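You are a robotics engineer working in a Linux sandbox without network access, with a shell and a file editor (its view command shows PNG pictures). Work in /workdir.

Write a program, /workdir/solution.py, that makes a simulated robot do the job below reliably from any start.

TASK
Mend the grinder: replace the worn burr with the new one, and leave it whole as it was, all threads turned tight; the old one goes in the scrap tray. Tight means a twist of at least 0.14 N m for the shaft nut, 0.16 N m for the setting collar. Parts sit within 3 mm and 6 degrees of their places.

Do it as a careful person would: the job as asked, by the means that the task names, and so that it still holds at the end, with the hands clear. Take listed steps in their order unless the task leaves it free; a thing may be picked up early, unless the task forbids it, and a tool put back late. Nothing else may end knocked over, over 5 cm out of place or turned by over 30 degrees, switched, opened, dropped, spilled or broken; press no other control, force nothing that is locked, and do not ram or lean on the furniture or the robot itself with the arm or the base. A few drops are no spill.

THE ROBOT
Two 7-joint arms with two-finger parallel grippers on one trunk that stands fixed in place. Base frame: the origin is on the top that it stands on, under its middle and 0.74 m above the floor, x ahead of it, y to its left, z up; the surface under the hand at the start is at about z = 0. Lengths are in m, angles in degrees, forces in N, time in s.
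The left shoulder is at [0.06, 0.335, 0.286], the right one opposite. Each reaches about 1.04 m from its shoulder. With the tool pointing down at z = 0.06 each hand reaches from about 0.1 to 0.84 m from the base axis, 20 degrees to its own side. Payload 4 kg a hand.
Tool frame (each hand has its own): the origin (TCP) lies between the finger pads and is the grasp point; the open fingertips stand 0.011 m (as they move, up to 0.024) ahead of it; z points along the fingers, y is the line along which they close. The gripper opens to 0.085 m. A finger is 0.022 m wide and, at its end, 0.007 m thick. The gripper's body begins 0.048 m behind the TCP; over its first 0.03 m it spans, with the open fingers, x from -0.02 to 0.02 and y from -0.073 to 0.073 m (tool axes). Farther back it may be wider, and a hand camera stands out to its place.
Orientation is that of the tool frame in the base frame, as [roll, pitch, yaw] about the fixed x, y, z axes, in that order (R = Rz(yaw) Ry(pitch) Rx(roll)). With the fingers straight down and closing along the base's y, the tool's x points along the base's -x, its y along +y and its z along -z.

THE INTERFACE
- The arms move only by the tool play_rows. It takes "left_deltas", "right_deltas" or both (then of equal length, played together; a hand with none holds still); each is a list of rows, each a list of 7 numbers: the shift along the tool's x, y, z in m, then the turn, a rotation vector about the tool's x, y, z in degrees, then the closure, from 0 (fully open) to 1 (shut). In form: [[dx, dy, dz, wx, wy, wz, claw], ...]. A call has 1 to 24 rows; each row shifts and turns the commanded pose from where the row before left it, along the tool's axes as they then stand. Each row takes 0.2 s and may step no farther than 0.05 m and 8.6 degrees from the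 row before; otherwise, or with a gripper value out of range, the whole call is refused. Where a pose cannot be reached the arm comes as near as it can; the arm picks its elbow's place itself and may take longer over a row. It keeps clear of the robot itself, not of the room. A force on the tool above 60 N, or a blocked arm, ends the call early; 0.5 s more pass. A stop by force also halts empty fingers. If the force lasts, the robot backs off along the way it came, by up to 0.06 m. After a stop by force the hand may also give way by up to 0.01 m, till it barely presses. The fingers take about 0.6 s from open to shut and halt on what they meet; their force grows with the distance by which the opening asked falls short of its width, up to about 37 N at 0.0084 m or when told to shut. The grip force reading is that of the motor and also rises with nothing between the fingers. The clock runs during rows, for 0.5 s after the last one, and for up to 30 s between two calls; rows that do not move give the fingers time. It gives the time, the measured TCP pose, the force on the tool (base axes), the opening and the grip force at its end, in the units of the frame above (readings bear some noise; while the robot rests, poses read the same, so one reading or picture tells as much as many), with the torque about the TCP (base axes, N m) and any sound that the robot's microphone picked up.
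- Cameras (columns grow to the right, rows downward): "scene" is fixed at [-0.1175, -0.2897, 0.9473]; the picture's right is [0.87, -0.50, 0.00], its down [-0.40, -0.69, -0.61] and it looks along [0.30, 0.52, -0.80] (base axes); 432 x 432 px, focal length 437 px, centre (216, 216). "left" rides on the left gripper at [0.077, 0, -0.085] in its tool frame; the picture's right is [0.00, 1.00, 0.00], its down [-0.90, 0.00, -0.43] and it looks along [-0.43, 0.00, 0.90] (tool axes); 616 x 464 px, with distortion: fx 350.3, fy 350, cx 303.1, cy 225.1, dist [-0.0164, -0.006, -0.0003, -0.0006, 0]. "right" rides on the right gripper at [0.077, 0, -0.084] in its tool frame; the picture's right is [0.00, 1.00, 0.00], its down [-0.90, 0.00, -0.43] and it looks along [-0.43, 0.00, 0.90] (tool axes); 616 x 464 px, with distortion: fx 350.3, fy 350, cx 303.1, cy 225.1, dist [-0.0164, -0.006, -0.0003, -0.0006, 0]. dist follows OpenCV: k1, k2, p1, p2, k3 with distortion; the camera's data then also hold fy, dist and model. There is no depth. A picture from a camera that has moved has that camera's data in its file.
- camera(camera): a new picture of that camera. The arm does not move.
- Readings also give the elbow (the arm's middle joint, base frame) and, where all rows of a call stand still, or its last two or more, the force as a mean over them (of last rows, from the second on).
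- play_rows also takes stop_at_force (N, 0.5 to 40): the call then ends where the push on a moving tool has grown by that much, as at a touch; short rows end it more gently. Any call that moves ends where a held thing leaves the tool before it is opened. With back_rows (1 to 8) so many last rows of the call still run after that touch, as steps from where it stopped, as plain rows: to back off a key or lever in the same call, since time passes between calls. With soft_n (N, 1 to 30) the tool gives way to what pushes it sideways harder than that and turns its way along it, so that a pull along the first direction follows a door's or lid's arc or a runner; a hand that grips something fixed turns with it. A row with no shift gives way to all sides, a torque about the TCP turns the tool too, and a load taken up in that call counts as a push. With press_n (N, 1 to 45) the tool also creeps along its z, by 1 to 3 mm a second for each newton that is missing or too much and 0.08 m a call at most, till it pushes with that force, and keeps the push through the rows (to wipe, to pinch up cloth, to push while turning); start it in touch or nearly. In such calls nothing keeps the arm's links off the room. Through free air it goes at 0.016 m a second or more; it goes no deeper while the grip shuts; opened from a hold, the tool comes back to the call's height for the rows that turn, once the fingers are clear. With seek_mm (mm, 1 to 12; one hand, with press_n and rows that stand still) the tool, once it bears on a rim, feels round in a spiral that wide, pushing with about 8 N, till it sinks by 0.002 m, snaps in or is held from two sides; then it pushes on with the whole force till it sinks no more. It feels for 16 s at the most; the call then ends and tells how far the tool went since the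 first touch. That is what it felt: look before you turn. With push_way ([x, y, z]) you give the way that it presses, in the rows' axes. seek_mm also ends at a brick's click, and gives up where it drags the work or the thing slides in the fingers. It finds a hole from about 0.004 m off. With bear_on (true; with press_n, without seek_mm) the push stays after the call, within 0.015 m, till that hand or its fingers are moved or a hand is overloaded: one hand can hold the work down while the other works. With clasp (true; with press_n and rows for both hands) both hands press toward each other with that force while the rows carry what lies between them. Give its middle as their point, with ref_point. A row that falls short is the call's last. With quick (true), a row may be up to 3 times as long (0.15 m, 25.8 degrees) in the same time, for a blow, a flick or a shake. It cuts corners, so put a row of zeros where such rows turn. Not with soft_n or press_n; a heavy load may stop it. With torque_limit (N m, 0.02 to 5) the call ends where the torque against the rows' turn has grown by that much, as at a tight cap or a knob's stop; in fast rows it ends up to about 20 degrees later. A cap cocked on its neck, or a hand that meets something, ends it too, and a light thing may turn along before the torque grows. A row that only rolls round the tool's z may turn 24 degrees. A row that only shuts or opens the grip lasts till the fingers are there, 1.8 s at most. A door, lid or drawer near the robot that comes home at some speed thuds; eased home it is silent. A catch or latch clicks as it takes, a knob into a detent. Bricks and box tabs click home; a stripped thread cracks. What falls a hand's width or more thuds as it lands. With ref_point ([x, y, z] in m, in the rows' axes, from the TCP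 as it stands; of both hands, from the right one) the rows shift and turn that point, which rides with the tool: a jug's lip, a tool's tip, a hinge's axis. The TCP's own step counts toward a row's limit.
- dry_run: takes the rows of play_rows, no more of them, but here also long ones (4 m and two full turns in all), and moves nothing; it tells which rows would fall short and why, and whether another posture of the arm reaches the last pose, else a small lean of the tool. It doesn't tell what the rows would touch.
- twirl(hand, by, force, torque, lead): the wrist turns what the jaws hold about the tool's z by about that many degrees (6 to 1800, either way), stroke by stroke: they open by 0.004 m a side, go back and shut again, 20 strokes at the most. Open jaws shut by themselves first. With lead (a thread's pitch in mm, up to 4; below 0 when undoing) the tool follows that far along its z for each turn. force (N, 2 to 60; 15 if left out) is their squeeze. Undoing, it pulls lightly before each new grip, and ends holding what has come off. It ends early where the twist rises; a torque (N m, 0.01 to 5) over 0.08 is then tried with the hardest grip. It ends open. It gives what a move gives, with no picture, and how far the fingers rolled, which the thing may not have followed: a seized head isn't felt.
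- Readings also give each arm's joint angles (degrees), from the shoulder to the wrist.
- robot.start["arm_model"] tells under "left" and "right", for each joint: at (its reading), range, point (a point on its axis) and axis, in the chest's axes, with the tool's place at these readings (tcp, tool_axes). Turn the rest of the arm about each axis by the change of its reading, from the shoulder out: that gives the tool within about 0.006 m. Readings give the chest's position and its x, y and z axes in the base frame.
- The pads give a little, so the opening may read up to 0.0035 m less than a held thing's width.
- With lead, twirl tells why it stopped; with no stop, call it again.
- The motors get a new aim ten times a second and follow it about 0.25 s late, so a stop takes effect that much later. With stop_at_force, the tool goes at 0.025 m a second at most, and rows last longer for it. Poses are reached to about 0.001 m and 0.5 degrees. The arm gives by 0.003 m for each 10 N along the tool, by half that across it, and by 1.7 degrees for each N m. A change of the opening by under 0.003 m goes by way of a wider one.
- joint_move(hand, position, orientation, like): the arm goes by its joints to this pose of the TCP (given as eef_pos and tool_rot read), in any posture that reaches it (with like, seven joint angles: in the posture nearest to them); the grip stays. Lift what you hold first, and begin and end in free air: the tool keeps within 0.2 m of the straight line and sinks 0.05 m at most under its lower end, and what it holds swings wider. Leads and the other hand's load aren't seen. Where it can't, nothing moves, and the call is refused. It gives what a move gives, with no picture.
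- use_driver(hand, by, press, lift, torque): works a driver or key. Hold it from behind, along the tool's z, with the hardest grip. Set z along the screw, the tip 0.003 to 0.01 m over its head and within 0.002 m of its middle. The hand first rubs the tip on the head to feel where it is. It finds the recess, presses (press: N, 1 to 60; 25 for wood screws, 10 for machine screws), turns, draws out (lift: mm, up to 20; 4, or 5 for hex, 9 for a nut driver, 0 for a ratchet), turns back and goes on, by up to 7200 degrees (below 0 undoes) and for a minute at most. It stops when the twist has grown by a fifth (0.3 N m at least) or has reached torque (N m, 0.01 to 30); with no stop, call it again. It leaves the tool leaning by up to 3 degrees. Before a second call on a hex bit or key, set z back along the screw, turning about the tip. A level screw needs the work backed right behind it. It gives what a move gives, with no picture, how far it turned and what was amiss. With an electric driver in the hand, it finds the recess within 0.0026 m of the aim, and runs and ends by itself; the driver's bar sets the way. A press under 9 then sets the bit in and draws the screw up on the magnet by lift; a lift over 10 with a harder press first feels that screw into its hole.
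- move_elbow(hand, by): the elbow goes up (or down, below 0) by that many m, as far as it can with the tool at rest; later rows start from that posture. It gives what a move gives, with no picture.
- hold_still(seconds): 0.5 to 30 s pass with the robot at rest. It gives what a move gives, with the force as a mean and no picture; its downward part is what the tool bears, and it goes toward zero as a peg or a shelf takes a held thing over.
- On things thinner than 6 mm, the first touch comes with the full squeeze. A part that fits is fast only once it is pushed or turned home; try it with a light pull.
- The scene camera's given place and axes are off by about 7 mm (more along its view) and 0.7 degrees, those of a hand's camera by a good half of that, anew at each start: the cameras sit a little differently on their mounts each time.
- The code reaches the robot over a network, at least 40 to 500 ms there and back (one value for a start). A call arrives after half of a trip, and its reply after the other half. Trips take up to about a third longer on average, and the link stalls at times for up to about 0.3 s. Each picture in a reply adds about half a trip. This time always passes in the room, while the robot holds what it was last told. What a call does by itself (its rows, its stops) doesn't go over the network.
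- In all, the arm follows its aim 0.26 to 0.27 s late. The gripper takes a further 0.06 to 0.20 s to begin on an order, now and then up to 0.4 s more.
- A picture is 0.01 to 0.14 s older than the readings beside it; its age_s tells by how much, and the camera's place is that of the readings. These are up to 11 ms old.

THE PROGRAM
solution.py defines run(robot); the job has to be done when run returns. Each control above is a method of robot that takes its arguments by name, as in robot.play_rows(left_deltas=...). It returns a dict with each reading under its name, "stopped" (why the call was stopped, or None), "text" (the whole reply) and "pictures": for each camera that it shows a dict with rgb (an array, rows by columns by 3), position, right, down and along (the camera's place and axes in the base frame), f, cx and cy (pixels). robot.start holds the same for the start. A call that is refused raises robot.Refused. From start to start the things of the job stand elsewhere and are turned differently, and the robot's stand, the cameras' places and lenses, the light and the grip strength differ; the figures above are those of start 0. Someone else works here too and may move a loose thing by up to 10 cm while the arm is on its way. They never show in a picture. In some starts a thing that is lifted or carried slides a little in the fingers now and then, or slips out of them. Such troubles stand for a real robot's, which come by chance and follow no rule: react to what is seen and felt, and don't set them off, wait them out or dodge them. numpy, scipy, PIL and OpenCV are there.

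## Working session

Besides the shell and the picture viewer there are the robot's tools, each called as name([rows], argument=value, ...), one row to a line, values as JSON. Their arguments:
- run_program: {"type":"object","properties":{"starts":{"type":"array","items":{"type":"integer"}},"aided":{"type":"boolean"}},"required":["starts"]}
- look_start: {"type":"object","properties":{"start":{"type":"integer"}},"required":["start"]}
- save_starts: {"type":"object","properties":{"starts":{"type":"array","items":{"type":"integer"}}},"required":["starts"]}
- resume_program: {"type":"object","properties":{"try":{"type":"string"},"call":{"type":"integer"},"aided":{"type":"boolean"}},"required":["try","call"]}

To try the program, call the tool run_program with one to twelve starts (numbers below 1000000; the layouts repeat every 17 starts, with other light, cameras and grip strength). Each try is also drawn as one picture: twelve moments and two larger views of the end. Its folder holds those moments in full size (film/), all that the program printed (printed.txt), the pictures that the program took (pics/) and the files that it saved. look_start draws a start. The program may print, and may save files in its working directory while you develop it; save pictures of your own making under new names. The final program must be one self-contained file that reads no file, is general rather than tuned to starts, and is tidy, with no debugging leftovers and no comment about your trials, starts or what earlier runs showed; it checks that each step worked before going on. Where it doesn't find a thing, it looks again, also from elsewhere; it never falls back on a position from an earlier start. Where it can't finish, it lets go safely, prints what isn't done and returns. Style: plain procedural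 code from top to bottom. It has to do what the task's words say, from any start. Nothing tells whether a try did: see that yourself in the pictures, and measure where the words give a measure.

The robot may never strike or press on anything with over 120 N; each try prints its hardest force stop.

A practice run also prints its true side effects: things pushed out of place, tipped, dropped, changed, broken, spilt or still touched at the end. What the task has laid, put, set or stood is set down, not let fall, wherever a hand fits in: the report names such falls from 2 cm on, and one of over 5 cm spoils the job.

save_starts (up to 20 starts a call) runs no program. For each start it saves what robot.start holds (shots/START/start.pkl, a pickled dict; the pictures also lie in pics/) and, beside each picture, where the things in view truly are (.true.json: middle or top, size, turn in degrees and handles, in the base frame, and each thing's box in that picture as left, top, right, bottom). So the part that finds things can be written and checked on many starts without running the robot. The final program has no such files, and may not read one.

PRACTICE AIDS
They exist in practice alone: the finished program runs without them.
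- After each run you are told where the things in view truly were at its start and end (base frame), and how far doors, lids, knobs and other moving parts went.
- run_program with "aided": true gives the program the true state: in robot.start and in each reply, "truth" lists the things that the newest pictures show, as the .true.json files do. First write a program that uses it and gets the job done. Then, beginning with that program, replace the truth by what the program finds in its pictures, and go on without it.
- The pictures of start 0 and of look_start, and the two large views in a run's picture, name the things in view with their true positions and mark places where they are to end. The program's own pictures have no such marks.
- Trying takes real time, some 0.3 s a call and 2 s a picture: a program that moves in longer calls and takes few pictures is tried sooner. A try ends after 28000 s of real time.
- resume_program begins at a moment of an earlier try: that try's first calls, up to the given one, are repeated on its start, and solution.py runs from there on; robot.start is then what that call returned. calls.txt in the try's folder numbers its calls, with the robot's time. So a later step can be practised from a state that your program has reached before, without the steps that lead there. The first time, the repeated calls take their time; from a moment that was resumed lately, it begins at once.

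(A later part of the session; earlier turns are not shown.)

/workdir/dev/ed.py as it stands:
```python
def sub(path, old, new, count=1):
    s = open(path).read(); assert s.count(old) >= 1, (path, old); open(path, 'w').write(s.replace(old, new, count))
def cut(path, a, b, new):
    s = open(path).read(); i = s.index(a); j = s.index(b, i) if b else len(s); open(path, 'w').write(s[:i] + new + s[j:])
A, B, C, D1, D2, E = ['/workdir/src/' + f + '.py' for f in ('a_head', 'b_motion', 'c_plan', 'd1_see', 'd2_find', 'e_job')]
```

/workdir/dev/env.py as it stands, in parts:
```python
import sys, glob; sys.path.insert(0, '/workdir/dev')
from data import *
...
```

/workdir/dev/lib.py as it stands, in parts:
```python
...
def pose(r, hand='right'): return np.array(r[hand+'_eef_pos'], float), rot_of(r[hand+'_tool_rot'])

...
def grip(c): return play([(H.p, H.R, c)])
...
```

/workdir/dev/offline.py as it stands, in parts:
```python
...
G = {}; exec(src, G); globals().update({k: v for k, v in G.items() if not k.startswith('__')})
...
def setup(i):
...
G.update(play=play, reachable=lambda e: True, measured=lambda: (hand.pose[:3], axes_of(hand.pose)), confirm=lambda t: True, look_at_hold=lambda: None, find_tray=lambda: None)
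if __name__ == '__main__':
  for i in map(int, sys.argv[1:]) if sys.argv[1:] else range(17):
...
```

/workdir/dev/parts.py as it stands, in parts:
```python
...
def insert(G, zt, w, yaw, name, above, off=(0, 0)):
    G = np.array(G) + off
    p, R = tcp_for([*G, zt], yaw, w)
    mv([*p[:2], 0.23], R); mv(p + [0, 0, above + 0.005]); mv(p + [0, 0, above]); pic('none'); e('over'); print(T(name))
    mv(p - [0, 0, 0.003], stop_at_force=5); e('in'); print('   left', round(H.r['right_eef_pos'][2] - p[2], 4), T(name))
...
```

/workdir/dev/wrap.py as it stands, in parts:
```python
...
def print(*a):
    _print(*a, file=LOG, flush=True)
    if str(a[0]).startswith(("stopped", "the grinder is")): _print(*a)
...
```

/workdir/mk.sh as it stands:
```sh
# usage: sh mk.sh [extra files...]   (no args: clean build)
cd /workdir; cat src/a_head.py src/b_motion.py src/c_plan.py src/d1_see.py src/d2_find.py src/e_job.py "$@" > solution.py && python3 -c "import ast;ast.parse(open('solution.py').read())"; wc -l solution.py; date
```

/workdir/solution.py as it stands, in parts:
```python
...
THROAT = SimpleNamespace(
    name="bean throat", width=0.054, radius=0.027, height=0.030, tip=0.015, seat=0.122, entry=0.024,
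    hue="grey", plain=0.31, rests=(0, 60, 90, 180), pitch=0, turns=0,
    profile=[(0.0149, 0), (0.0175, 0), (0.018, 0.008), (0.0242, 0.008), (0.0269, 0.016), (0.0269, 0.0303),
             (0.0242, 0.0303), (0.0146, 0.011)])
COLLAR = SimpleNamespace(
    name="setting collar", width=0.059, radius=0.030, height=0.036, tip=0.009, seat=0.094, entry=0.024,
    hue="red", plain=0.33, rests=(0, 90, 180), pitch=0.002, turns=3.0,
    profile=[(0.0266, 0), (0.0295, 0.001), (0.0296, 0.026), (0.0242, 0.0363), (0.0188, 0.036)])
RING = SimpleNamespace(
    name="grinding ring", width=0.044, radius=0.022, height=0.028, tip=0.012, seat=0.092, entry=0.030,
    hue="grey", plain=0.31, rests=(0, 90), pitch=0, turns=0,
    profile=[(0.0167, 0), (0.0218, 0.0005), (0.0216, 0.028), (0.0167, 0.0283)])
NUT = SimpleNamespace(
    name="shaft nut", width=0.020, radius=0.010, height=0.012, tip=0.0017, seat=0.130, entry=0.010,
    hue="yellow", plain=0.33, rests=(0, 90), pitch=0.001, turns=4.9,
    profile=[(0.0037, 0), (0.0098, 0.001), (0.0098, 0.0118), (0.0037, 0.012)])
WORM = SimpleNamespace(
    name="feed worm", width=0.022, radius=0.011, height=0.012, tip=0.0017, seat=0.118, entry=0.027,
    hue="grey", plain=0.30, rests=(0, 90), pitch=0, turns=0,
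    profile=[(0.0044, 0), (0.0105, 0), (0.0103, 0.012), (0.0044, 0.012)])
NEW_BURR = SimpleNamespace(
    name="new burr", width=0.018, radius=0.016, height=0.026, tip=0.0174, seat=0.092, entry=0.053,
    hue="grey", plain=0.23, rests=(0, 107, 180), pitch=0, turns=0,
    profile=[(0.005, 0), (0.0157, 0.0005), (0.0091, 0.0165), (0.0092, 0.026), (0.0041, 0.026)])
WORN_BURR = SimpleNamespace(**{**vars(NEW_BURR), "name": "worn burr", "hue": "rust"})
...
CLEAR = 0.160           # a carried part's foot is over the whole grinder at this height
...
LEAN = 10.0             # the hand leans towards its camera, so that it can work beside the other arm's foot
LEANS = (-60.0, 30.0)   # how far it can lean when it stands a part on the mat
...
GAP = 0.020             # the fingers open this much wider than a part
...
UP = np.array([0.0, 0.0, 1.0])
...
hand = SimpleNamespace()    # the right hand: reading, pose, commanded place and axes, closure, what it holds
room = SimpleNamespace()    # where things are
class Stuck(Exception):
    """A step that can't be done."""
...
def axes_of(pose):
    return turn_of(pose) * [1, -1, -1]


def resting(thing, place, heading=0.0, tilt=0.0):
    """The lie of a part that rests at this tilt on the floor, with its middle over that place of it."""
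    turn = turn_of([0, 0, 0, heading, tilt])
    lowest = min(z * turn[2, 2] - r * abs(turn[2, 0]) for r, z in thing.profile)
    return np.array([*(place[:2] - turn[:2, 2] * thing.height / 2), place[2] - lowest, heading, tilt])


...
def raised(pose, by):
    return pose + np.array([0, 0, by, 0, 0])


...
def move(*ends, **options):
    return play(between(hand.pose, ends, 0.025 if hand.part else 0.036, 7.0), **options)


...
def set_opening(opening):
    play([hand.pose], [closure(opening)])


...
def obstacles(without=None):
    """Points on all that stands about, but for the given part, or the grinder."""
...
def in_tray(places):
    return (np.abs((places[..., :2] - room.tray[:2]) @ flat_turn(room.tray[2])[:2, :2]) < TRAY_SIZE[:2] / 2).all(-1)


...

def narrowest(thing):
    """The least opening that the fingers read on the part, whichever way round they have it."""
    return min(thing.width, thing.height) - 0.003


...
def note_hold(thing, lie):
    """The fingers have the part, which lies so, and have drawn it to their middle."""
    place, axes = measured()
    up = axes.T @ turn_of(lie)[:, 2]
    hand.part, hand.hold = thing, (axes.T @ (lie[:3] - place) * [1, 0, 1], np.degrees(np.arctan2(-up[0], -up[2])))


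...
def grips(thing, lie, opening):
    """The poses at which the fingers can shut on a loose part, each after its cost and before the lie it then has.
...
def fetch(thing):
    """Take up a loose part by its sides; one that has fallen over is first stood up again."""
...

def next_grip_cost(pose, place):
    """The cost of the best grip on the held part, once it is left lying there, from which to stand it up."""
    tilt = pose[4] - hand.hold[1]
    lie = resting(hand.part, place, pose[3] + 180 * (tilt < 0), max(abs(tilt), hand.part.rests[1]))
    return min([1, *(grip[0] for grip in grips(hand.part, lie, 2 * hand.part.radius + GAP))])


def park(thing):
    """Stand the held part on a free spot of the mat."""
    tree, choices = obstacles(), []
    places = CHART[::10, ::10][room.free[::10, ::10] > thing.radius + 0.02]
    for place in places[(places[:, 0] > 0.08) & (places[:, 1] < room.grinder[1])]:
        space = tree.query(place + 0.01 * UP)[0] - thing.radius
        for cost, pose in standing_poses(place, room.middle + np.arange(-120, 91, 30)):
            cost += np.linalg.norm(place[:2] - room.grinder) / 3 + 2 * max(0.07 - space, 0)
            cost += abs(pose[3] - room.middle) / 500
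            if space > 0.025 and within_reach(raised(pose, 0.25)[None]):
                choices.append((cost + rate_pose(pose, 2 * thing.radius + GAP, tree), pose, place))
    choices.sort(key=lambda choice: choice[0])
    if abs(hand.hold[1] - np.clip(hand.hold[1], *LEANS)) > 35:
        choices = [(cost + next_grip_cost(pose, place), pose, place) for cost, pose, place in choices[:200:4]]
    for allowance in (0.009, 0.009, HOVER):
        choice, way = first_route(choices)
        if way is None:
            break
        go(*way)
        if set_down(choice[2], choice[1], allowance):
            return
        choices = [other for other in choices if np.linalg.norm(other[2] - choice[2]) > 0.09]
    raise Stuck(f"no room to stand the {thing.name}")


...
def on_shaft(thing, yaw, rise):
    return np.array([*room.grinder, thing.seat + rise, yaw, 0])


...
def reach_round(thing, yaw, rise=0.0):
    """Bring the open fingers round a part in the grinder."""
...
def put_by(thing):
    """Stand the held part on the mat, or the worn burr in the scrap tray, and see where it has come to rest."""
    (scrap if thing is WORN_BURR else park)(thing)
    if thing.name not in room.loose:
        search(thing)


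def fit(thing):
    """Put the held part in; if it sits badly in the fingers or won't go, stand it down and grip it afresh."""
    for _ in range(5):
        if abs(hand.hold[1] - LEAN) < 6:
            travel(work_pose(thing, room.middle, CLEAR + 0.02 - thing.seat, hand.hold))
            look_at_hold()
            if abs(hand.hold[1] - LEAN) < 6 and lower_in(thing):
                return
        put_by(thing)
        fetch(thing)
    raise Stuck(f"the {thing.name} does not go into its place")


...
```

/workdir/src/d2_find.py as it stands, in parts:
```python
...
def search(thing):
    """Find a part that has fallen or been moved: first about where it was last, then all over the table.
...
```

run_program(starts=[551,704,705,701,702,714,699,710,711,712,715,708], aided=true)

```text
start 551: the program ran to its end; ended at 2282 s after 1030 calls; force stops 0; side effects: none; picture: runs/044_start551/film.png
truly, at the start (base frame, m): new burr middle [0.073, -0.071, 0.013], turned -88.0 degrees; bean throat middle [0.064, 0.13, 0.137], turned -90.0 degrees; shaft nut middle [0.064, 0.13, 0.136], turned -90.0 degrees; setting collar middle [0.064, 0.13, 0.112], turned -90.0 degrees; scrap top [0.176, -0.193, 0.004], turned -77.0 degrees; grinder leaflet middle [0.237, 0.134, 0.133], turned -88.0 degrees
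truly, at the end (base frame, m): new burr middle [0.064, 0.13, 0.105], turned -53.0 degrees; feed worm middle [0.064, 0.129, 0.124], turned -89.0 degrees; grinding ring middle [0.225, -0.425, 0.014], turned -91.0 degrees; bean throat middle [0.299, -0.151, 0.015], turned -90.0 degrees; setting collar middle [0.3, -0.324, 0.018], turned -36.0 degrees; worn burr middle [0.176, -0.195, 0.017], turned -21.0 degrees; scrap top [0.176, -0.193, 0.004], turned -77.0 degrees; scrap tray middle [0.176, -0.193, 0.014], turned -77.0 degrees
stopped: the shaft nut is nowhere to be seen, or not to be got at

start 704: the program ran to its end; ended at 1407 s after 742 calls; force stops 0; side effects: none; picture: runs/044_start704/film.png
truly, at the start (base frame, m): new burr middle [0.073, -0.071, 0.013], turned -88.0 degrees; bean throat middle [0.064, 0.13, 0.137], turned -90.0 degrees; shaft nut middle [0.064, 0.13, 0.136], turned -90.0 degrees; setting collar middle [0.064, 0.13, 0.112], turned -90.0 degrees; scrap top [0.176, -0.193, 0.004], turned -77.0 degrees; grinder leaflet middle [0.237, 0.134, 0.133], turned -88.0 degrees; scrap tray middle [0.176, -0.193, 0.014], turned -77.0 degrees
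truly, at the end (base frame, m): new burr middle [0.064, 0.13, 0.105], turned -52.0 degrees; feed worm middle [0.207, -0.188, 0.015], turned 117.0 degrees; grinding ring middle [0.227, -0.45, 0.014], turned -91.0 degrees; bean throat middle [0.3, -0.15, 0.015], turned -90.0 degrees; shaft nut middle [0.201, -0.376, 0.006], turned -50.0 degrees; setting collar middle [0.299, -0.324, 0.018], turned 68.0 degrees; worn burr middle [0.185, -0.194, 0.017], turned -22.0 degrees; scrap top [0.176, -0.193, 0.004], turned -77.0 degrees; scrap tray middle [0.176, -0.193, 0.014], turned -77.0 degrees
stopped: the feed worm is nowhere to be seen, or not to be got at

start 705: the program ran to its end; ended at 1133 s after 538 calls; force stops 0; side effects: none; picture: runs/044_start705/film.png
truly, at the start (base frame, m): new burr middle [0.024, 0.129, 0.013], turned -97.0 degrees; bean throat middle [0.064, 0.23, 0.137], turned -90.0 degrees; shaft nut middle [0.064, 0.23, 0.136], turned -90.0 degrees; setting collar middle [0.064, 0.23, 0.112], turned -90.0 degrees; scrap top [0.17, -0.079, 0.004], turned -114.0 degrees; grinder leaflet middle [0.283, 0.288, 0.133], turned -106.0 degrees; scrap tray middle [0.17, -0.079, 0.014], turned -114.0 degrees
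truly, at the end (base frame, m): new burr middle [0.063, 0.23, 0.105], turned -124.0 degrees; feed worm middle [0.064, 0.23, 0.124], turned -110.0 degrees; grinding ring middle [0.063, 0.23, 0.106], turned -159.0 degrees; bean throat middle [0.064, 0.23, 0.137], turned -88.0 degrees; shaft nut middle [0.064, 0.23, 0.136], turned -98.0 degrees; setting collar middle [0.064, 0.23, 0.112], turned -67.0 degrees; worn burr middle [0.171, -0.079, 0.017], turned -75.0 degrees; scrap top [0.17, -0.079, 0.004], turned -114.0 degrees; grinder leaflet middle [0.283, 0.288, 0.133], turned -106.0 degrees; scrap tray middle [0.17, -0.079, 0.014], turned -114.0 degrees
the grinder is mended

start 701: the program ran to its end; ended at 3191 s after 2280 calls; force stops 0; side effects: none; picture: runs/044_start701/film.png
truly, at the start (base frame, m): new burr middle [0.113, 0.025, 0.013], turned -100.0 degrees; bean throat middle [0.064, 0.13, 0.137], turned -90.0 degrees; shaft nut middle [0.064, 0.13, 0.136], turned -90.0 degrees; setting collar middle [0.064, 0.13, 0.112], turned -90.0 degrees; scrap top [0.21, -0.096, 0.004], turned -98.0 degrees; grinder leaflet middle [0.33, 0.249, 0.133], turned -86.0 degrees; scrap tray middle [0.21, -0.096, 0.014], turned -98.0 degrees
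truly, at the end (base frame, m): new burr middle [0.063, 0.13, 0.105], turned -123.0 degrees; feed worm middle [0.184, -0.056, 0.01], turned -175.0 degrees; grinding ring middle [0.1, -0.049, 0.014], turned -94.0 degrees; bean throat middle [0.173, 0.101, 0.015], turned -90.0 degrees; shaft nut middle [0.148, 0.028, 0.006], turned 54.0 degrees; setting collar middle [0.276, -0.276, 0.018], turned -143.0 degrees; worn burr middle [0.209, -0.099, 0.017], turned -95.0 degrees; scrap top [0.21, -0.096, 0.004], turned -98.0 degrees; scrap tray middle [0.21, -0.096, 0.014], turned -98.0 degrees; grinder leaflet middle [0.33, 0.249, 0.133], turned -86.0 degrees
stopped: the feed worm could not be picked up

start 702: the program ran to its end; ended at 1056 s after 459 calls; force stops 0; side effects: none; picture: runs/044_start702/film.png
truly, at the start (base frame, m): new burr middle [0.154, 0.078, 0.013], turned -98.0 degrees; bean throat middle [0.114, 0.18, 0.137], turned -90.0 degrees; shaft nut middle [0.114, 0.18, 0.136], turned -90.0 degrees; setting collar middle [0.114, 0.18, 0.112], turned -90.0 degrees; scrap top [0.194, -0.092, 0.004], turned -103.0 degrees; grinder leaflet middle [0.326, 0.255, 0.133], turned -83.0 degrees; scrap tray middle [0.194, -0.092, 0.014], turned -103.0 degrees
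truly, at the end (base frame, m): new burr middle [0.115, 0.18, 0.105], turned -90.0 degrees; feed worm middle [0.115, 0.18, 0.124], turned -91.0 degrees; grinding ring middle [0.114, 0.18, 0.106], turned -91.0 degrees; bean throat middle [0.114, 0.18, 0.137], turned -73.0 degrees; shaft nut middle [0.114, 0.18, 0.136], turned -62.0 degrees; setting collar middle [0.114, 0.18, 0.112], turned -142.0 degrees; worn burr middle [0.195, -0.09, 0.017], turned -97.0 degrees; scrap top [0.194, -0.092, 0.004], turned -103.0 degrees; grinder leaflet middle [0.326, 0.255, 0.133], turned -83.0 degrees; scrap tray middle [0.194, -0.092, 0.014], turned -103.0 degrees
the grinder is mended

start 714: the program ran to its end; ended at 1225 s after 589 calls; force stops 0; side effects: none; picture: runs/044_start714/film.png
truly, at the start (base frame, m): new burr middle [0.043, 0.11, 0.013], turned -110.0 degrees; bean throat middle [0.164, 0.23, 0.137], turned -90.0 degrees; shaft nut middle [0.164, 0.23, 0.136], turned -90.0 degrees; setting collar middle [0.164, 0.23, 0.112], turned -90.0 degrees; scrap top [0.197, -0.072, 0.004], turned -87.0 degrees; grinder leaflet middle [0.358, 0.356, 0.133], turned -80.0 degrees; scrap tray middle [0.197, -0.072, 0.014], turned -87.0 degrees
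truly, at the end (base frame, m): new burr middle [0.164, 0.23, 0.105], turned -48.0 degrees; feed worm middle [0.164, 0.23, 0.124], turned -94.0 degrees; grinding ring middle [0.164, 0.23, 0.106], turned -92.0 degrees; bean throat middle [0.164, 0.23, 0.137], turned 142.0 degrees; shaft nut middle [0.164, 0.23, 0.136], turned -57.0 degrees; setting collar middle [0.164, 0.23, 0.112], turned -141.0 degrees; worn burr middle [0.195, -0.072, 0.017], turned -90.0 degrees; scrap top [0.197, -0.072, 0.004], turned -87.0 degrees; grinder leaflet middle [0.358, 0.356, 0.133], turned -80.0 degrees; scrap tray middle [0.197, -0.072, 0.014], turned -87.0 degrees
the grinder is mended

start 699: the program ran to its end; ended at 1015 s after 490 calls; force stops 0; side effects: none; picture: runs/044_start699/film.png
truly, at the start (base frame, m): bean throat middle [0.114, 0.23, 0.137], turned -90.0 degrees; setting collar middle [0.114, 0.23, 0.112], turned -90.0 degrees; scrap top [0.165, -0.077, 0.004], turned -68.0 degrees; grinder leaflet middle [0.335, 0.285, 0.133], turned -105.0 degrees; scrap tray middle [0.165, -0.077, 0.014], turned -68.0 degrees
truly, at the end (base frame, m): feed worm middle [0.296, 0.07, 0.011], turned 0.0 degrees; grinding ring middle [0.15, 0.051, 0.014], turned -90.0 degrees; bean throat middle [0.3, -0.026, 0.015], turned -90.0 degrees; shaft nut middle [0.25, 0.025, 0.006], turned 180.0 degrees; setting collar middle [0.35, -0.15, 0.018], turned -20.0 degrees; worn burr middle [0.114, 0.23, 0.105], turned -90.0 degrees; scrap top [0.165, -0.077, 0.004], turned -68.0 degrees; scrap tray middle [0.165, -0.077, 0.014], turned -68.0 degrees
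stopped: the feed worm is nowhere to be seen, or not to be got at

start 710: the program ran to its end; ended at 1175 s after 513 calls; force stops 0; side effects: pressed on wallx+ with the arm or base; picture: runs/044_start710/film.png
truly, at the start (base frame, m): new burr middle [0.12, 0.075, 0.013], turned -72.0 degrees; bean throat middle [0.114, 0.23, 0.137], turned -90.0 degrees; shaft nut middle [0.114, 0.23, 0.136], turned -90.0 degrees; setting collar middle [0.114, 0.23, 0.112], turned -90.0 degrees; scrap top [0.198, -0.063, 0.004], turned -61.0 degrees; grinder leaflet middle [0.358, 0.33, 0.133], turned -94.0 degrees; scrap tray middle [0.198, -0.063, 0.014], turned -61.0 degrees
truly, at the end (base frame, m): new burr middle [0.114, 0.231, 0.105], turned -117.0 degrees; feed worm middle [0.114, 0.23, 0.124], turned -77.0 degrees; grinding ring middle [0.114, 0.231, 0.106], turned -90.0 degrees; bean throat middle [0.114, 0.23, 0.137], turned -71.0 degrees; shaft nut middle [0.114, 0.23, 0.136], turned -115.0 degrees; setting collar middle [0.114, 0.23, 0.112], turned -135.0 degrees; worn burr middle [0.198, -0.065, 0.017], turned -150.0 degrees; scrap top [0.198, -0.063, 0.004], turned -61.0 degrees; grinder leaflet middle [0.358, 0.33, 0.133], turned -94.0 degrees; scrap tray middle [0.198, -0.063, 0.014], turned -61.0 degrees
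the grinder is mended

start 711: the program ran to its end; ended at 1337 s after 710 calls; force stops 0; side effects: none; picture: runs/044_start711/film.png
truly, at the start (base frame, m): new burr middle [0.119, 0.033, 0.013], turned -62.0 degrees; bean throat middle [0.164, 0.18, 0.137], turned -90.0 degrees; shaft nut middle [0.164, 0.18, 0.136], turned -90.0 degrees; setting collar middle [0.164, 0.18, 0.112], turned -90.0 degrees; scrap top [0.212, -0.139, 0.004], turned -132.0 degrees; grinder leaflet middle [0.419, 0.223, 0.133], turned -91.0 degrees; scrap tray middle [0.212, -0.139, 0.014], turned -132.0 degrees
truly, at the end (base frame, m): new burr middle [0.164, 0.18, 0.105], turned -75.0 degrees; feed worm middle [0.164, 0.18, 0.124], turned -116.0 degrees; grinding ring middle [0.164, 0.18, 0.106], turned -97.0 degrees; bean throat middle [0.165, 0.179, 0.137], turned -91.0 degrees; shaft nut middle [0.164, 0.18, 0.136], turned -71.0 degrees; setting collar middle [0.164, 0.18, 0.112], turned -46.0 degrees; worn burr middle [0.213, -0.138, 0.017], turned -97.0 degrees; scrap top [0.212, -0.139, 0.004], turned -132.0 degrees; grinder leaflet middle [0.419, 0.223, 0.133], turned -91.0 degrees; scrap tray middle [0.212, -0.139, 0.014], turned -132.0 degrees
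the grinder is mended

start 712: the program ran to its end; ended at 1461 s after 739 calls; force stops 0; side effects: none; picture: runs/044_start712/film.png
truly, at the start (base frame, m): new burr middle [0.042, 0.145, 0.013], turned -67.0 degrees; bean throat middle [0.164, 0.23, 0.137], turned -90.0 degrees; shaft nut middle [0.164, 0.23, 0.136], turned -90.0 degrees; setting collar middle [0.164, 0.23, 0.112], turned -90.0 degrees; scrap top [0.177, -0.057, 0.004], turned -79.0 degrees; grinder leaflet middle [0.357, 0.322, 0.133], turned -88.0 degrees; scrap tray middle [0.177, -0.057, 0.014], turned -79.0 degrees
truly, at the end (base frame, m): new burr middle [0.164, 0.23, 0.105], turned -61.0 degrees; feed worm middle [0.164, 0.23, 0.124], turned -85.0 degrees; grinding ring middle [0.164, 0.23, 0.106], turned -123.0 degrees; bean throat middle [0.164, 0.23, 0.137], turned -63.0 degrees; shaft nut middle [0.164, 0.23, 0.136], turned -60.0 degrees; setting collar middle [0.164, 0.23, 0.112], turned -37.0 degrees; worn burr middle [0.174, -0.056, 0.017], turned 113.0 degrees; scrap top [0.179, -0.054, 0.004], turned -79.0 degrees; grinder leaflet middle [0.357, 0.322, 0.133], turned -88.0 degrees; scrap tray middle [0.179, -0.054, 0.014], turned -79.0 degrees
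the grinder is mended

start 715: the program ran to its end; ended at 1086 s after 522 calls; force stops 0; side effects: none; picture: runs/044_start715/film.png
truly, at the start (base frame, m): new burr middle [0.23, 0.115, 0.013], turned -119.0 degrees; bean throat middle [0.164, 0.23, 0.137], turned -90.0 degrees; setting collar middle [0.164, 0.23, 0.112], turned -90.0 degrees; grinder leaflet middle [0.399, 0.31, 0.133], turned -95.0 degrees; scrap tray middle [0.148, -0.095, 0.014], turned -72.0 degrees
truly, at the end (base frame, m): new burr middle [0.164, 0.23, 0.105], turned -113.0 degrees; feed worm middle [0.164, 0.23, 0.124], turned -86.0 degrees; grinding ring middle [0.164, 0.23, 0.106], turned -90.0 degrees; bean throat middle [0.164, 0.23, 0.137], turned -87.0 degrees; shaft nut middle [0.164, 0.23, 0.136], turned -64.0 degrees; setting collar middle [0.164, 0.23, 0.112], turned -18.0 degrees; worn burr middle [0.146, -0.097, 0.017], turned -67.0 degrees; grinder leaflet middle [0.399, 0.31, 0.133], turned -95.0 degrees; scrap tray middle [0.148, -0.095, 0.014], turned -72.0 degrees
the grinder is mended

start 708: the program ran to its end; ended at 1448 s after 618 calls; force stops 0; side effects: none; picture: runs/044_start708/film.png
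truly, at the start (base frame, m): new burr middle [0.221, 0.141, 0.013], turned -59.0 degrees; bean throat middle [0.164, 0.23, 0.137], turned -90.0 degrees; shaft nut middle [0.164, 0.23, 0.136], turned -90.0 degrees; setting collar middle [0.164, 0.23, 0.112], turned -90.0 degrees; scrap top [0.159, -0.092, 0.004], turned -83.0 degrees; grinder leaflet middle [0.397, 0.356, 0.133], turned -102.0 degrees; scrap tray middle [0.159, -0.092, 0.014], turned -83.0 degrees
truly, at the end (base frame, m): new burr middle [0.164, 0.23, 0.105], turned -68.0 degrees; feed worm middle [0.164, 0.23, 0.124], turned -92.0 degrees; grinding ring middle [0.164, 0.23, 0.106], turned 155.0 degrees; bean throat middle [0.164, 0.23, 0.137], turned -87.0 degrees; shaft nut middle [0.164, 0.23, 0.136], turned -62.0 degrees; setting collar middle [0.164, 0.23, 0.112], turned -166.0 degrees; worn burr middle [0.157, -0.093, 0.017], turned -82.0 degrees; scrap top [0.159, -0.092, 0.004], turned -83.0 degrees; grinder leaflet middle [0.397, 0.356, 0.133], turned -102.0 degrees; scrap tray middle [0.159, -0.092, 0.014], turned -83.0 degrees
the grinder is mended
```

```bash
cd /workdir; python3 dev/rec.py '044*' | cut -c1-520; python3 - <<'EOF'
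import re
rows=[]
for l in open('/workdir/runs/044_start710/log.txt'):
    m=re.search(r'^(\d+) (\S+).* t ([\d.]+) (\[.*?\]) (\[.*?\]) F (\[.*?\]).* q (\[.*?\]) e (\[.*?\])',l)
    if m: rows.append((eval(m[8])[0],l.split()[0],m[2],m[4],m[5],m[6],m[7],m[8]))
for r in sorted(rows,reverse=True)[:5]: print(*r[1:])
EOF
grep -E "UNW|blocked|fell|short of" runs/044_start710/log.txt | cut -c1-220 | head -20
```

```text
#### 044_start551
burr DROP z0.188 r0.288: [OK t0/0 e1 .49/.16/.16/.51] grip(l20 w19) picked set->t0
 !! the new burr does not go into its place ([0.1, -0.074, 0.058], 0) !! the new burr does not go into its place ([0.1, -0.075, 0.058], 0)
nut DROP z0.134 r0.147: [OK t0/180 e0 .66/.22/.67] unseen miss no(0.21) no(0.23) no(0.15) no(0.22) no(0.18) no(0.14) no(0.16) no(0.20) no(-) no(0.20) miss no(0.16) no(0.20) no(0.17) no(0.16) no(0.15) no(-) no(0.17) no(0.19) no(0.15) no(0.17) no(0.13) !! the shaft nut is nowhere to be seen, or not to be got at ([0.038, -0.004, 0.006], 180) no(0.21) no(0.17) no(0.10) no(0.17) no(0.16) no(0.16) no(-) no(0.15) no(0.20) !! the shaft nut is nowhere to be seen, or not to be got at ([0.038, -0.004, 0.006], 180) no(0.18) no
   dry fails 0
#### 044_start699
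collar DROP z0.175 r0.102: [OK t0/0 e0 .67/.18/.29/.68] grip(l10 w59) picked set->t0
worm DROP z0.073 r0.238: no(-) no(-) no(0.23) no(-) no(-) no(-) no(-) no(-) no(0.24) no(-) !! the feed worm is nowhere to be seen, or not to be got at ([0.296, 0.07, 0.011], 90) no(0.16) no(-) no(-) no(-) no(-) no(-) no(-) no(0.11) no(-) no(-) !! the feed worm is nowhere to be seen, or not to be got at ([0.296, 0.07, 0.011], 90) no(0.16) no(-) no(0.13) no(-) no(-) no(-) no(-) no(0.07) !! the feed worm is nowhere to be seen, or not to be got at ([0.296, 0.07, 0.011], 90) FAILED
   dry fails 49
#### 044_start701
worm DROP z0.093 r0.192: [OK t0/180 e0 .47/.21/.49] grip(l10 w44) picked set->t180 grip(l10 w20) picked set->t180 miss [OK t0/180 e0 .46/.21/.49] grip(l10 w44) picked set->t180 grip(l10 w19) picked set->t180 miss [OK t0/180 e0 .46/.20/.48] grip(l10 w44) picked set->t180 grip(l10 w20) picked set->t180 miss [OK t0/180 e0 .45/.19/.47] grip(l10 w43) picked set->t180 grip(l10 w20) picked set->t180 miss [OK t0/180 e0 .46/.21/.49] grip(l10 w43) picked set->t180 grip(l10 w19) picked set->t180 miss [OK t0/180 e0 .45/.20/.47
   dry fails 0
#### 044_start702
throat DROP z0.123 r0.192: [OK t0/0 e1 .50/.21/.16/.18/.55] grip(l10 w53) picked set->t0
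   dry fails 0
#### 044_start704
nut DROP z0.153 r0.146: [OK t0/0 e0 .63/.19/.65] grip(l20 w20) picked set->t0
 !! the new burr does not go into its place ([0.106, -0.081, 0.058], 0)
worm DROP z0.093 r0.302: [OK t30/138 e1 .28/.21/.40] no(0.41) miss no(-) no(0.42) no(-) no(-) no(-) no(0.39) no(0.15) no(-) [FALSE t0/138 e285 .27/.23/.30] miss no(-) no(-) no(-) no(-) no(0.04) no(-) no(0.06) no(-) no(0.04) no(-) !! the feed worm is nowhere to be seen, or not to be got at ([0.207, -0.188, 0.015], 138) no(-) no(-) no(0.04) no(-) no(-) no(-) no(0.07) no(-) no(0.05) no(0.10) !! the feed worm is nowhere to be seen, or not to be got at ([0.207, -0.188, 0.015], 138) no(-) no(-) no(-) no(-) no(0.04) no(0.
   dry fails 8
#### 044_start705
ring: [OK t0/0 e1 .55/.16/.62] grip(l10 w44) picked shaft0.0
   dry fails 0
#### 044_start708
ring DROP z0.101 r0.149: [OK t90/90 e0 .13/.41/.18] grip(l30 w28) picked [OK t0/0 e0 .62/.14/.62] grip(l10 w44) picked blocked set->t0
worm SLIP: [OK t0/0 e0 .41/.18/.42] grip(l10 w21) picked set->t0
ring DROP z0.082 r0.225: [OK t0/0 e1 .61/.15/.61] grip(l10 w43) picked shaft0.0
throat DROP z0.102 r0.128: [OK t0/0 e0 .56/.21/.16/.20/.57] grip(l10 w54) picked shaft0.0
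   dry fails 0
#### 044_start710
throat DROP z0.123 r0.112: [OK t0/0 e2 .60/.24/.17/.21/.60] grip(l10 w53) picked set->t0
worm DROP z0.073 r0.109: [OK t0/0 e0 .46/.20/.47] grip(l10 w21) picked set->t0
   dry fails 1
#### 044_start711
collar DROP z0.075 r0.288: [OK t0/0 e1 .62/.17/.29/.63] grip(l10 w58) picked set->t0
ring SLIP: shaft0.0 set->t0
nut DROP z0.133 r0.101: no(0.13) [OK t90/90 e1 .22/.39/.26] grip(l-15 w20) picked set->t0 [OK t0/0 e0 .67/.20/.68] grip(l10 w20) picked set->t0
burr DROP z0.088 r0.124: [OK t0/0 e1 .45/.14/.09/.47] grip(l10 w18) picked shaft0.0
worm DROP z0.092 r0.13: [OK t0/180 e0 .47/.20/.48] grip(l10 w22) picked
worm SLIP: [OK t0/180 e1 .44/.19/.46] grip(l10 w22) picked shaft0.0
collar DROP z0.075 r0.305: [OK t0/0 e0 .64/.16/.29/.65] grip(l10 w59) picked shaft0.0
   dry fails 0
#### 044_start712
burr DROP z0.109 r0.242: [OK t107/107 e1 .11/.34/.14/.15] grip(l30 w19) picked
burr DROP z0.085 r0.359: [OK t0/0 e0 .50/.12/.10/.51] grip(l10 w19) picked set->t0
ring DROP z0.101 r0.228: [FALSE t180/180 e57 .26/.20/.31] [OK t180/180 e1 .60/.15/.62] unseen miss grip(l30 w44) picked unseen set->t90 [FALSE t180/90 e71 .27/.20/.35] no(0.34) [OK t90/90 e1 .20/.25/.22] grip(l-60 w54) miss [OK t90/90 e0 .14/.40/.19] grip(l30 w44) picked set->t0 [OK t0/0 e0 .62/.15/.63] grip(l10 w44) picked shaft0.0
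throat: [OK t0/0 e0 .62/.25/.17/.24/.63] grip(l10 w54) picked
throat DROP z0.082 r0.109: [OK t0/0 e0 .64/.30/.19/.24/.64] grip(l10 w54) picked shaft0.0
   dry fails 2
#### 044_start714
nut DROP z0.072 r0.112: [OK t0/0 e1 .67/.22/.67] grip(l10 w20) picked set->t0
burr DROP z0.089 r0.311: [OK t0/0 e0 .47/.11/.09/.47] grip(l10 w19) picked set->t0
burr: [OK t0/0 e0 .46/.11/.08/.46] grip(l10 w19) picked shaft0.0
throat DROP z0.122 r0.114: [OK t180/180 e0 .19/.21/.13/.53/.24] grip(l30 w53) picked unseen set->t0 [OK t0/0 e1 .60/.22/.17/.20/.60] grip(l10 w54) picked shaft0.0
   dry fails 4
#### 044_start715
throat DROP z0.083 r0.144: [OK t0/0 e2 .57/.21/.17/.21/.58] grip(l10 w54) picked set->t0
worm: [OK t0/0 e0 .48/.24/.49] grip(l10 w21) picked shaft0.0
collar DROP z0.135 r0.113: [OK t0/0 e1 .71/.17/.35/.72] grip(l10 w59) picked shaft0.0
   dry fails 0
50 take_apart/put_by/park/go [0.1565, 0.1247, 0.1215] [178.2, 53.0, -61.3] [-0.4, -4.4, -3.1] [5, 64, -66, 128, -57, -4, -46] [0.4354, -0.3079, 0.4765]
49 take_apart/put_by/park/go [0.1577, 0.1241, 0.1207] [178.7, 50.4, -60.7] [3.8, -5.5, -14.8] [8, 59, -63, 127, -58, -2, -47] [0.4172, -0.2888, 0.5084]
155 park/set_down/release/set_opening [0.3758, -0.1024, 0.0361] [-179.9, 9.9, -59.8] [-0.7, 0.1, -0.4] [33, 36, 7, 118, -29, 30, -61] [0.2714, -0.2005, 0.6248]
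154 put_by/park/set_down/feel_down [0.3757, -0.1025, 0.0362] [-179.9, 9.9, -59.8] [0.0, -0.2, 0.3] [33, 36, 7, 118, -29, 30, -61] [0.2714, -0.2005, 0.6248]
415 fetch/pick_up/settle [0.376, -0.1021, 0.0353] [179.8, 10.3, -60.0] [-0.4, 0.1, 0.3] [37, 37, 13, 118, -36, 32, -54] [0.2664, -0.1829, 0.6198]
49 take_apart/put_by/park/go 7 t 89.6 [0.1577, 0.1241, 0.1207] [178.7, 50.4, -60.7] F [3.8, -5.5, -14.8] T 0.02 w 0.0536 stopped in row 7 (right hand): the arm was blocked (upper arm on something outside); the commanded 
50 take_apart/put_by/park/go 6 t 91.6 [0.1565, 0.1247, 0.1215] [178.2, 53.0, -61.3] F [-0.4, -4.4, -3.1] T -0.24 w 0.0645 stopped in row 3 (right hand): the arm was blocked (upper arm on something outside); the commanded
```

```bash
cd /workdir && awk '/== put_together new burr/,/== put_together feed/' runs/044_start704/log.txt | grep -E ">>|STUCK|feel_down|DROP" | cut -c1-190 | head -30; python3 - <<'EOF'
import re, glob
out=[]
for d in sorted(glob.glob('/workdir/runs/04[1-4]*/log.txt'))+sorted(glob.glob('/workdir/runs/03[6-9]*/log.txt')):
    L=open(d).read(); m=re.search(r'axis \[\s*([\d.]+)',L)
    if not m: continue
    wall=float(m[1])+0.38; rows=[]; lines=L.split('\n')
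    for i,l in enumerate(lines):
        m=re.search(r'^(\d+) (\S+).* t ([\d.]+) (\[.*?\]) (\[.*?\]) F (\[.*?\]).* q (\[.*?\]) e (\[.*?\])',l)
        if m and not any(x.startswith('DROP') for x in lines[i:i+7]): rows.append((round(wall-eval(m[8])[0],3),d.split('/')[-2][:3]+d.split('/')[-2][-4:],m[1],m[2][-40:],m[4],m[5],m[7],m[8],'BLOCKED' if 'blocked' in l else ''))
    out.append(min(rows)); out += [r for r in rows if r[-1]][:2]
for r in sorted(out)[:14]: print(*r)
print([r[:4] for r in out if r[-1]])
EOF
```

```text
    >> confirm 1.0   [ 0.073  -0.0707  0.      0.      0.    ]
260 fetch/pick_up/feel_down 1 4 t 570.9 [0.0735, -0.0706, 0.0413] [-179.9, 0.0, -74.9] F [0.1, 0.6, 0.8] T 0.01 w 0.0518   [('w burr', [0.073, -0.071, 0.013], -88.0, 0)] q [90, 28, 4, 141, -
    >> pick_up 1.0 [-0.0005 -0.      0.0422] -0.2 
    >> look_at_hold None [-0.0005 -0.      0.0422] -0.2 
270 put_by/park/set_down/feel_down 2 3 t 582.1 [0.1011, -0.0744, 0.0424] [-180.0, 0.0, -37.2] F [-0.1, -0.8, 0.2] T -0.01 w 0.0189 stopped in row 2 (right hand): the force on the tool change
    >> confirm 1.0   [  0.1009  -0.0741   0.     -37.5      0.    ]
    >> set_down 1.0   
    >> confirm 1.0   [  0.1005  -0.0741   0.     -37.5      0.    ]
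278 fit/fetch/pick_up/feel_down 1 4 t 588.9 [0.1005, -0.0742, 0.0413] [179.9, 0.0, -37.7] F [-0.8, 0.0, 0.1] T 0.02 w 0.0521   [('w burr', [0.101, -0.075, 0.013], -50.0, 0)] q [80, 28, 0, 14
    >> pick_up 1.0 [-0.      0.      0.0416] -0.0 
    >> look_at_hold None [-0.      0.      0.0416] -0.0 
285 put_by/park/set_down/feel_down 2 3 t 596.7 [0.1001, -0.0746, 0.0417] [180.0, 0.0, -37.6] F [-0.3, 0.1, 0.7] T -0.04 w 0.0189 stopped in row 2 (right hand): the force on the tool changed 
    >> confirm 1.0   [  0.1004  -0.0744   0.     -37.5      0.    ]
    >> set_down 1.0   
    >> confirm 1.0   [  0.1002  -0.0745   0.     -37.5      0.    ]
293 fit/fetch/pick_up/feel_down 1 4 t 603.7 [0.1007, -0.0751, 0.0415] [179.9, 0.0, -37.6] F [-0.1, -0.2, -0.1] T 0.0 w 0.0521   [('w burr', [0.101, -0.075, 0.013], -51.0, 0)] q [81, 28, 0, 1
    >> pick_up 1.0 [-0.0002  0.      0.0417] -0.1 
    >> look_at_hold None [-0.0002  0.      0.0417] -0.1 
301 put_by/park/set_down/feel_down 2 3 t 612.0 [0.0997, -0.0755, 0.0416] [-179.8, -0.1, -37.6] F [0.2, 0.0, 0.1] T 0.01 w 0.0187 stopped in row 2 (right hand): the force on the tool changed 
    >> confirm 1.0   [  0.0997  -0.075    0.     -37.5      0.    ]
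    >> set_down 1.0   
    >> confirm 1.0   [  0.0997  -0.0751   0.     -37.5      0.    ]
309 fit/fetch/pick_up/feel_down 1 4 t 619.3 [0.0992, -0.0746, 0.042] [-179.9, -0.2, -37.6] F [0.0, -0.1, 0.0] T -0.01 w 0.052   [('w burr', [0.1, -0.076, 0.013], -51.0, 0)] q [82, 27, 2, 141
    >> pick_up 1.0 [ 0.0004 -0.      0.0417] 0.2 
    >> look_at_hold None [ 0.0004 -0.      0.0417] 0.2 
319 put_by/park/set_down/feel_down 2 3 t 629.5 [0.1006, -0.0748, 0.0415] [179.9, 0.2, -37.7] F [0.4, -0.1, -0.1] T 0.0 w 0.0185 stopped in row 2 (right hand): the force on the tool changed b
    >> confirm 1.0   [  0.1005  -0.0749   0.     -37.5      0.    ]
    >> set_down 1.0   
    >> confirm 1.0   [  0.101  -0.075   0.    -37.5     0.   ]
327 fit/fetch/pick_up/feel_down 1 4 t 636.8 [0.1012, -0.0776, 0.0416] [179.8, 0.1, -37.7] F [0.6, 0.4, -0.4] T 0.0 w 0.0517   [('w burr', [0.101, -0.075, 0.013], -52.0, 0)] q [82, 27, 2, 141Traceback (most recent call last):
  File "<stdin>", line 10, in <module>
ValueError: min() iterable argument is empty
```

```bash
cd /workdir && cat > /tmp/e4.py <<'EOF'
import sys; sys.path.insert(0, '/workdir/dev')
from ed import *
cut(E, 'def next_grip_cost(', 'def park(', '''def next_grip_cost(pose, place):
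    """The cost of the best grip on the held part once it is left there, standing or on its side."""
    thing, tilt = hand.part, pose[4] - hand.hold[1]
    lie = resting(thing, place, pose[3] + 180 * (tilt < 0), max(abs(tilt), thing.rests[1]) * (abs(tilt) > 35))
    return 3 * min([1, *(grip[0] for grip in grips(thing, lie, 2 * thing.radius + GAP))])


''')
sub(E, '''    """Stand the held part on a free spot of the mat."""''', '''    """Stand the held part on a free spot of the mat; if it is held askew, on one where it can be gripped better."""''')
sub(E, '''    choices.sort(key=lambda choice: choice[0])
    if abs(hand.hold[1] - np.clip(hand.hold[1], *LEANS)) > 35:
''', '''    if not held_upright():
        choices.sort(key=lambda choice: choice[0])
''')
sub(E, '''def narrowest(thing):''', '''def held_upright():
    """Whether the part sits in the fingers as it must to go into the grinder."""
    return abs(hand.hold[1] - LEAN) < 6


def narrowest(thing):''')
sub(E, '        if abs(hand.hold[1] - LEAN) < 6:\n            travel', '        if held_upright():\n            travel')
sub(E, 'if abs(hand.hold[1] - LEAN) < 6 and lower_in', 'if held_upright() and lower_in')
EOF
python3 /tmp/e4.py && sh mk.sh && awk 'length > 120' solution.py; cat > /tmp/regrip.py <<'EOF'
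import sys, os; sys.path.insert(0, '/workdir/dev'); os.chdir('/workdir')
exec(open('dev/offline.py').read().split("if __name__ == '__main__':")[0])
from multiprocessing import Pool
def nosearch(th): raise Stuck('nogrip')
G['search'] = nosearch
def one(i):
    try: setup(i)
    except KeyError: return []
    rng = np.random.default_rng(i); out = []
    for th in (THROAT, COLLAR, RING, NUT, WORM, WORN_BURR):
        G['CUR'] = th; reach_round(th, room.middle); set_opening(0); note_hold(th, on_shaft(th, 0, 0)); move(raised(hand.pose, (CLEAR - th.seat))); (scrap if th is WORN_BURR else park)(th)
    keep = dict(room.loose); pose = hand.pose
    for th, r in [(t, 0) for t in (NEW_BURR, WORM, NUT, RING, COLLAR, THROAT)] + [(NEW_BURR, 0.07)] * 6:
        room.loose = dict(keep); hand.part = None; hand.pose = raised(pose, 0.05); hand.axes = axes_of(hand.pose); G['CUR'] = th
        lie = room.loose.pop(th.name)[1]; tree = obstacles()
        while r:
            new = lie + [*rng.uniform(-r, r, 2), 0, 0, 0]
            if tree.query(new[:3] + 0.01 * UP)[0] > th.radius + 0.015 and not in_tray(new) and new[0] > room.grinder[0] - 0.2: lie = new; break
        room.loose[th.name] = th, lie
        try:
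            fetch(th); n = 0
            while not held_upright() and n < 5: put_by(th); fetch(th); n += 1
            out.append(n)
        except Stuck as e: out.append((str(e)[:9], lie[:2].round(3).tolist()))
    return i, out
if __name__ == '__main__':
    with Pool(2) as P:
        for r in P.imap(one, range(17)): print(r, flush=True)
EOF
export OMP_NUM_THREADS=1 OPENBLAS_NUM_THREADS=1; timeout 550 python3 /tmp/regrip.py
```

```text
1297 solution.py
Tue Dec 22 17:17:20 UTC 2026
(0, [0, 0, 0, 0, 0, 0, 0, 0, 0, 0, 0, 0])
(1, [0, 0, 0, 0, 0, 0, 0, 0, 0, 0, 0, 0])
(2, [0, 0, 0, 0, 0, 0, 0, 0, 0, 0, 0, 0])
(3, [0, 0, 0, 0, 0, 0, 0, 0, 0, 0, 0, 0])
(4, [0, 0, 0, 0, 0, 0, 0, 0, 0, 0, 1, 0])
(5, [0, 0, 0, 0, 0, 0, 0, 0, 0, 0, 0, 0])
(6, [0, 0, 0, 0, 0, 0, 0, 0, 0, 0, 0, 0])
(7, [0, 0, 0, 0, 0, 0, 1, 1, 0, 0, 1, 0])
(8, [0, 0, 0, 0, 0, 0, 0, 0, 0, 0, 0, 0])
(9, [0, 0, 0, 0, 0, 0, 0, 0, 0, 0, 0, 0])
(10, [0, 0, 0, 0, 0, 0, 0, 0, 0, 0, 0, 0])
[]
(12, [0, 0, 0, 0, 0, 0, 0, 0, 0, 0, 0, 0])
(13, [0, 0, 0, 0, 0, 0, 0, 0, 0, 0, 0, 0])
(14, [0, 0, 0, 0, 0, 0, 0, 0, 0, 0, 0, 0])
(15, [0, 0, 0, 0, 0, 0, 0, 0, 0, 0, 0, 0])
(16, [0, 0, 0, 0, 0, 0, 0, 0, 0, 0, 0, 0])
```

```bash
cd /workdir && python3 - <<'EOF'
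import re, glob
out=[]
for d in sorted(glob.glob('/workdir/runs/04[0-4]*/log.txt'))+sorted(glob.glob('/workdir/runs/03[6-9]*/log.txt')):
    L=open(d).read(); m=re.search(r'axis \[\s*([\d.]+)',L)
    if not m: continue
    wall=float(m[1])+0.38; rows=[]; lines=L.split('\n')
    for i,l in enumerate(lines):
        m=re.search(r'^(\d+) (\S+).* t ([\d.]+) (\[.*?\]) (\[.*?\]) F (\[.*?\]).* q (\[.*?\]) e (\[.*?\])',l)
        if m and not any(x.startswith('DROP') for x in lines[i:i+7]): rows.append((round(wall-eval(m[8])[0],3),d.split('/')[-2][:3]+d.split('/')[-2][-4:],m[1],m[2][-40:],m[4],m[5],m[7],m[8],'BLOCKED' if 'blocked' in l else ''))
    if rows: out.append(min(rows)); out += [r for r in rows if r[-1]][:2]
print(len(out))
for r in sorted(out)[:12]: print(*r)
print([r[:4] for r in out if r[-1]])
EOF
```

```text
41
0.073 043t551 681 park/set_down/release/set_opening [0.2025, -0.4013, 0.0401] [179.6, 30.0, -37.6] [3, 47, 49, 134, -38, 53, 42] [0.3709, -0.3212, 0.5671] 
0.083 041t531 1395 fetch/park/set_down/feel_down [0.1057, -0.0559, 0.0366] [-180.0, 30.1, -37.6] [16, 48, -43, 143, -142, 0, 55] [0.3611, -0.251, 0.5737] 
0.111 044t704 206 take_again/fetch/pick_up/set_opening [0.1113, -0.0115, 0.0287] [-179.6, 20.2, -59.8] [30, 48, -50, 143, -60, -21, -64] [0.3335, -0.1844, 0.5733] 
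0.116 044t551 465 fetch/pick_up/feel_down [0.3025, -0.476, 0.0274] [-179.9, 10.1, -37.5] [-5, 39, 38, 128, -40, 37, 37] [0.3277, -0.3618, 0.6107] 
0.124 040t526 327 go [0.1398, -0.0561, 0.1198] [-179.8, -30.0, 174.0] [1, 60, -80, 121, 36, 55, 75] [0.4202, -0.3335, 0.5045] 
0.124 043t545 449 examine/examine/go/go [0.4082, -0.0455, 0.1194] [179.9, 10.2, 40.0] [4, 59, -70, 89, -130, -81, 138] [0.4197, -0.3131, 0.5082] 
0.139 040t514 278 go [0.3803, -0.3069, 0.1929] [179.8, 8.6, 170.7] [130, -64, 64, 127, 62, 93, 87] [0.3047, -0.611, 0.476] 
0.151 041t500 227 park/set_down/release/set_opening [0.3025, -0.426, 0.0283] [-180.0, 10.3, -37.8] [-12, 34, 17, 132, -25, 28, 12] [0.2929, -0.3866, 0.6333] 
0.153 040t515 292 go [0.2959, -0.1937, 0.1204] [179.8, 10.4, 75.8] [-13, 45, -78, 125, 51, 68, -19] [0.3408, -0.4065, 0.5867] 
0.167 043t548 429 run/fetch/pick_up/settle [0.2784, -0.2757, 0.0298] [-179.8, 9.9, -37.7] [13, 31, 11, 141, -40, 20, -2] [0.2775, -0.2862, 0.645] 
0.168 040t523 274 go [0.1609, -0.1236, 0.2696] [-179.7, -60.2, 134.6] [131, -73, 73, 132, 13, 56, 67] [0.326, -0.6269, 0.4157] 
0.171 044t701 92 put_by/park/set_down/feel_down [0.2774, -0.2779, 0.0307] [180.0, 9.6, -37.6] [5, 31, 1, 141, -24, 17, -18] [0.273, -0.3186, 0.6474] 
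[]
```

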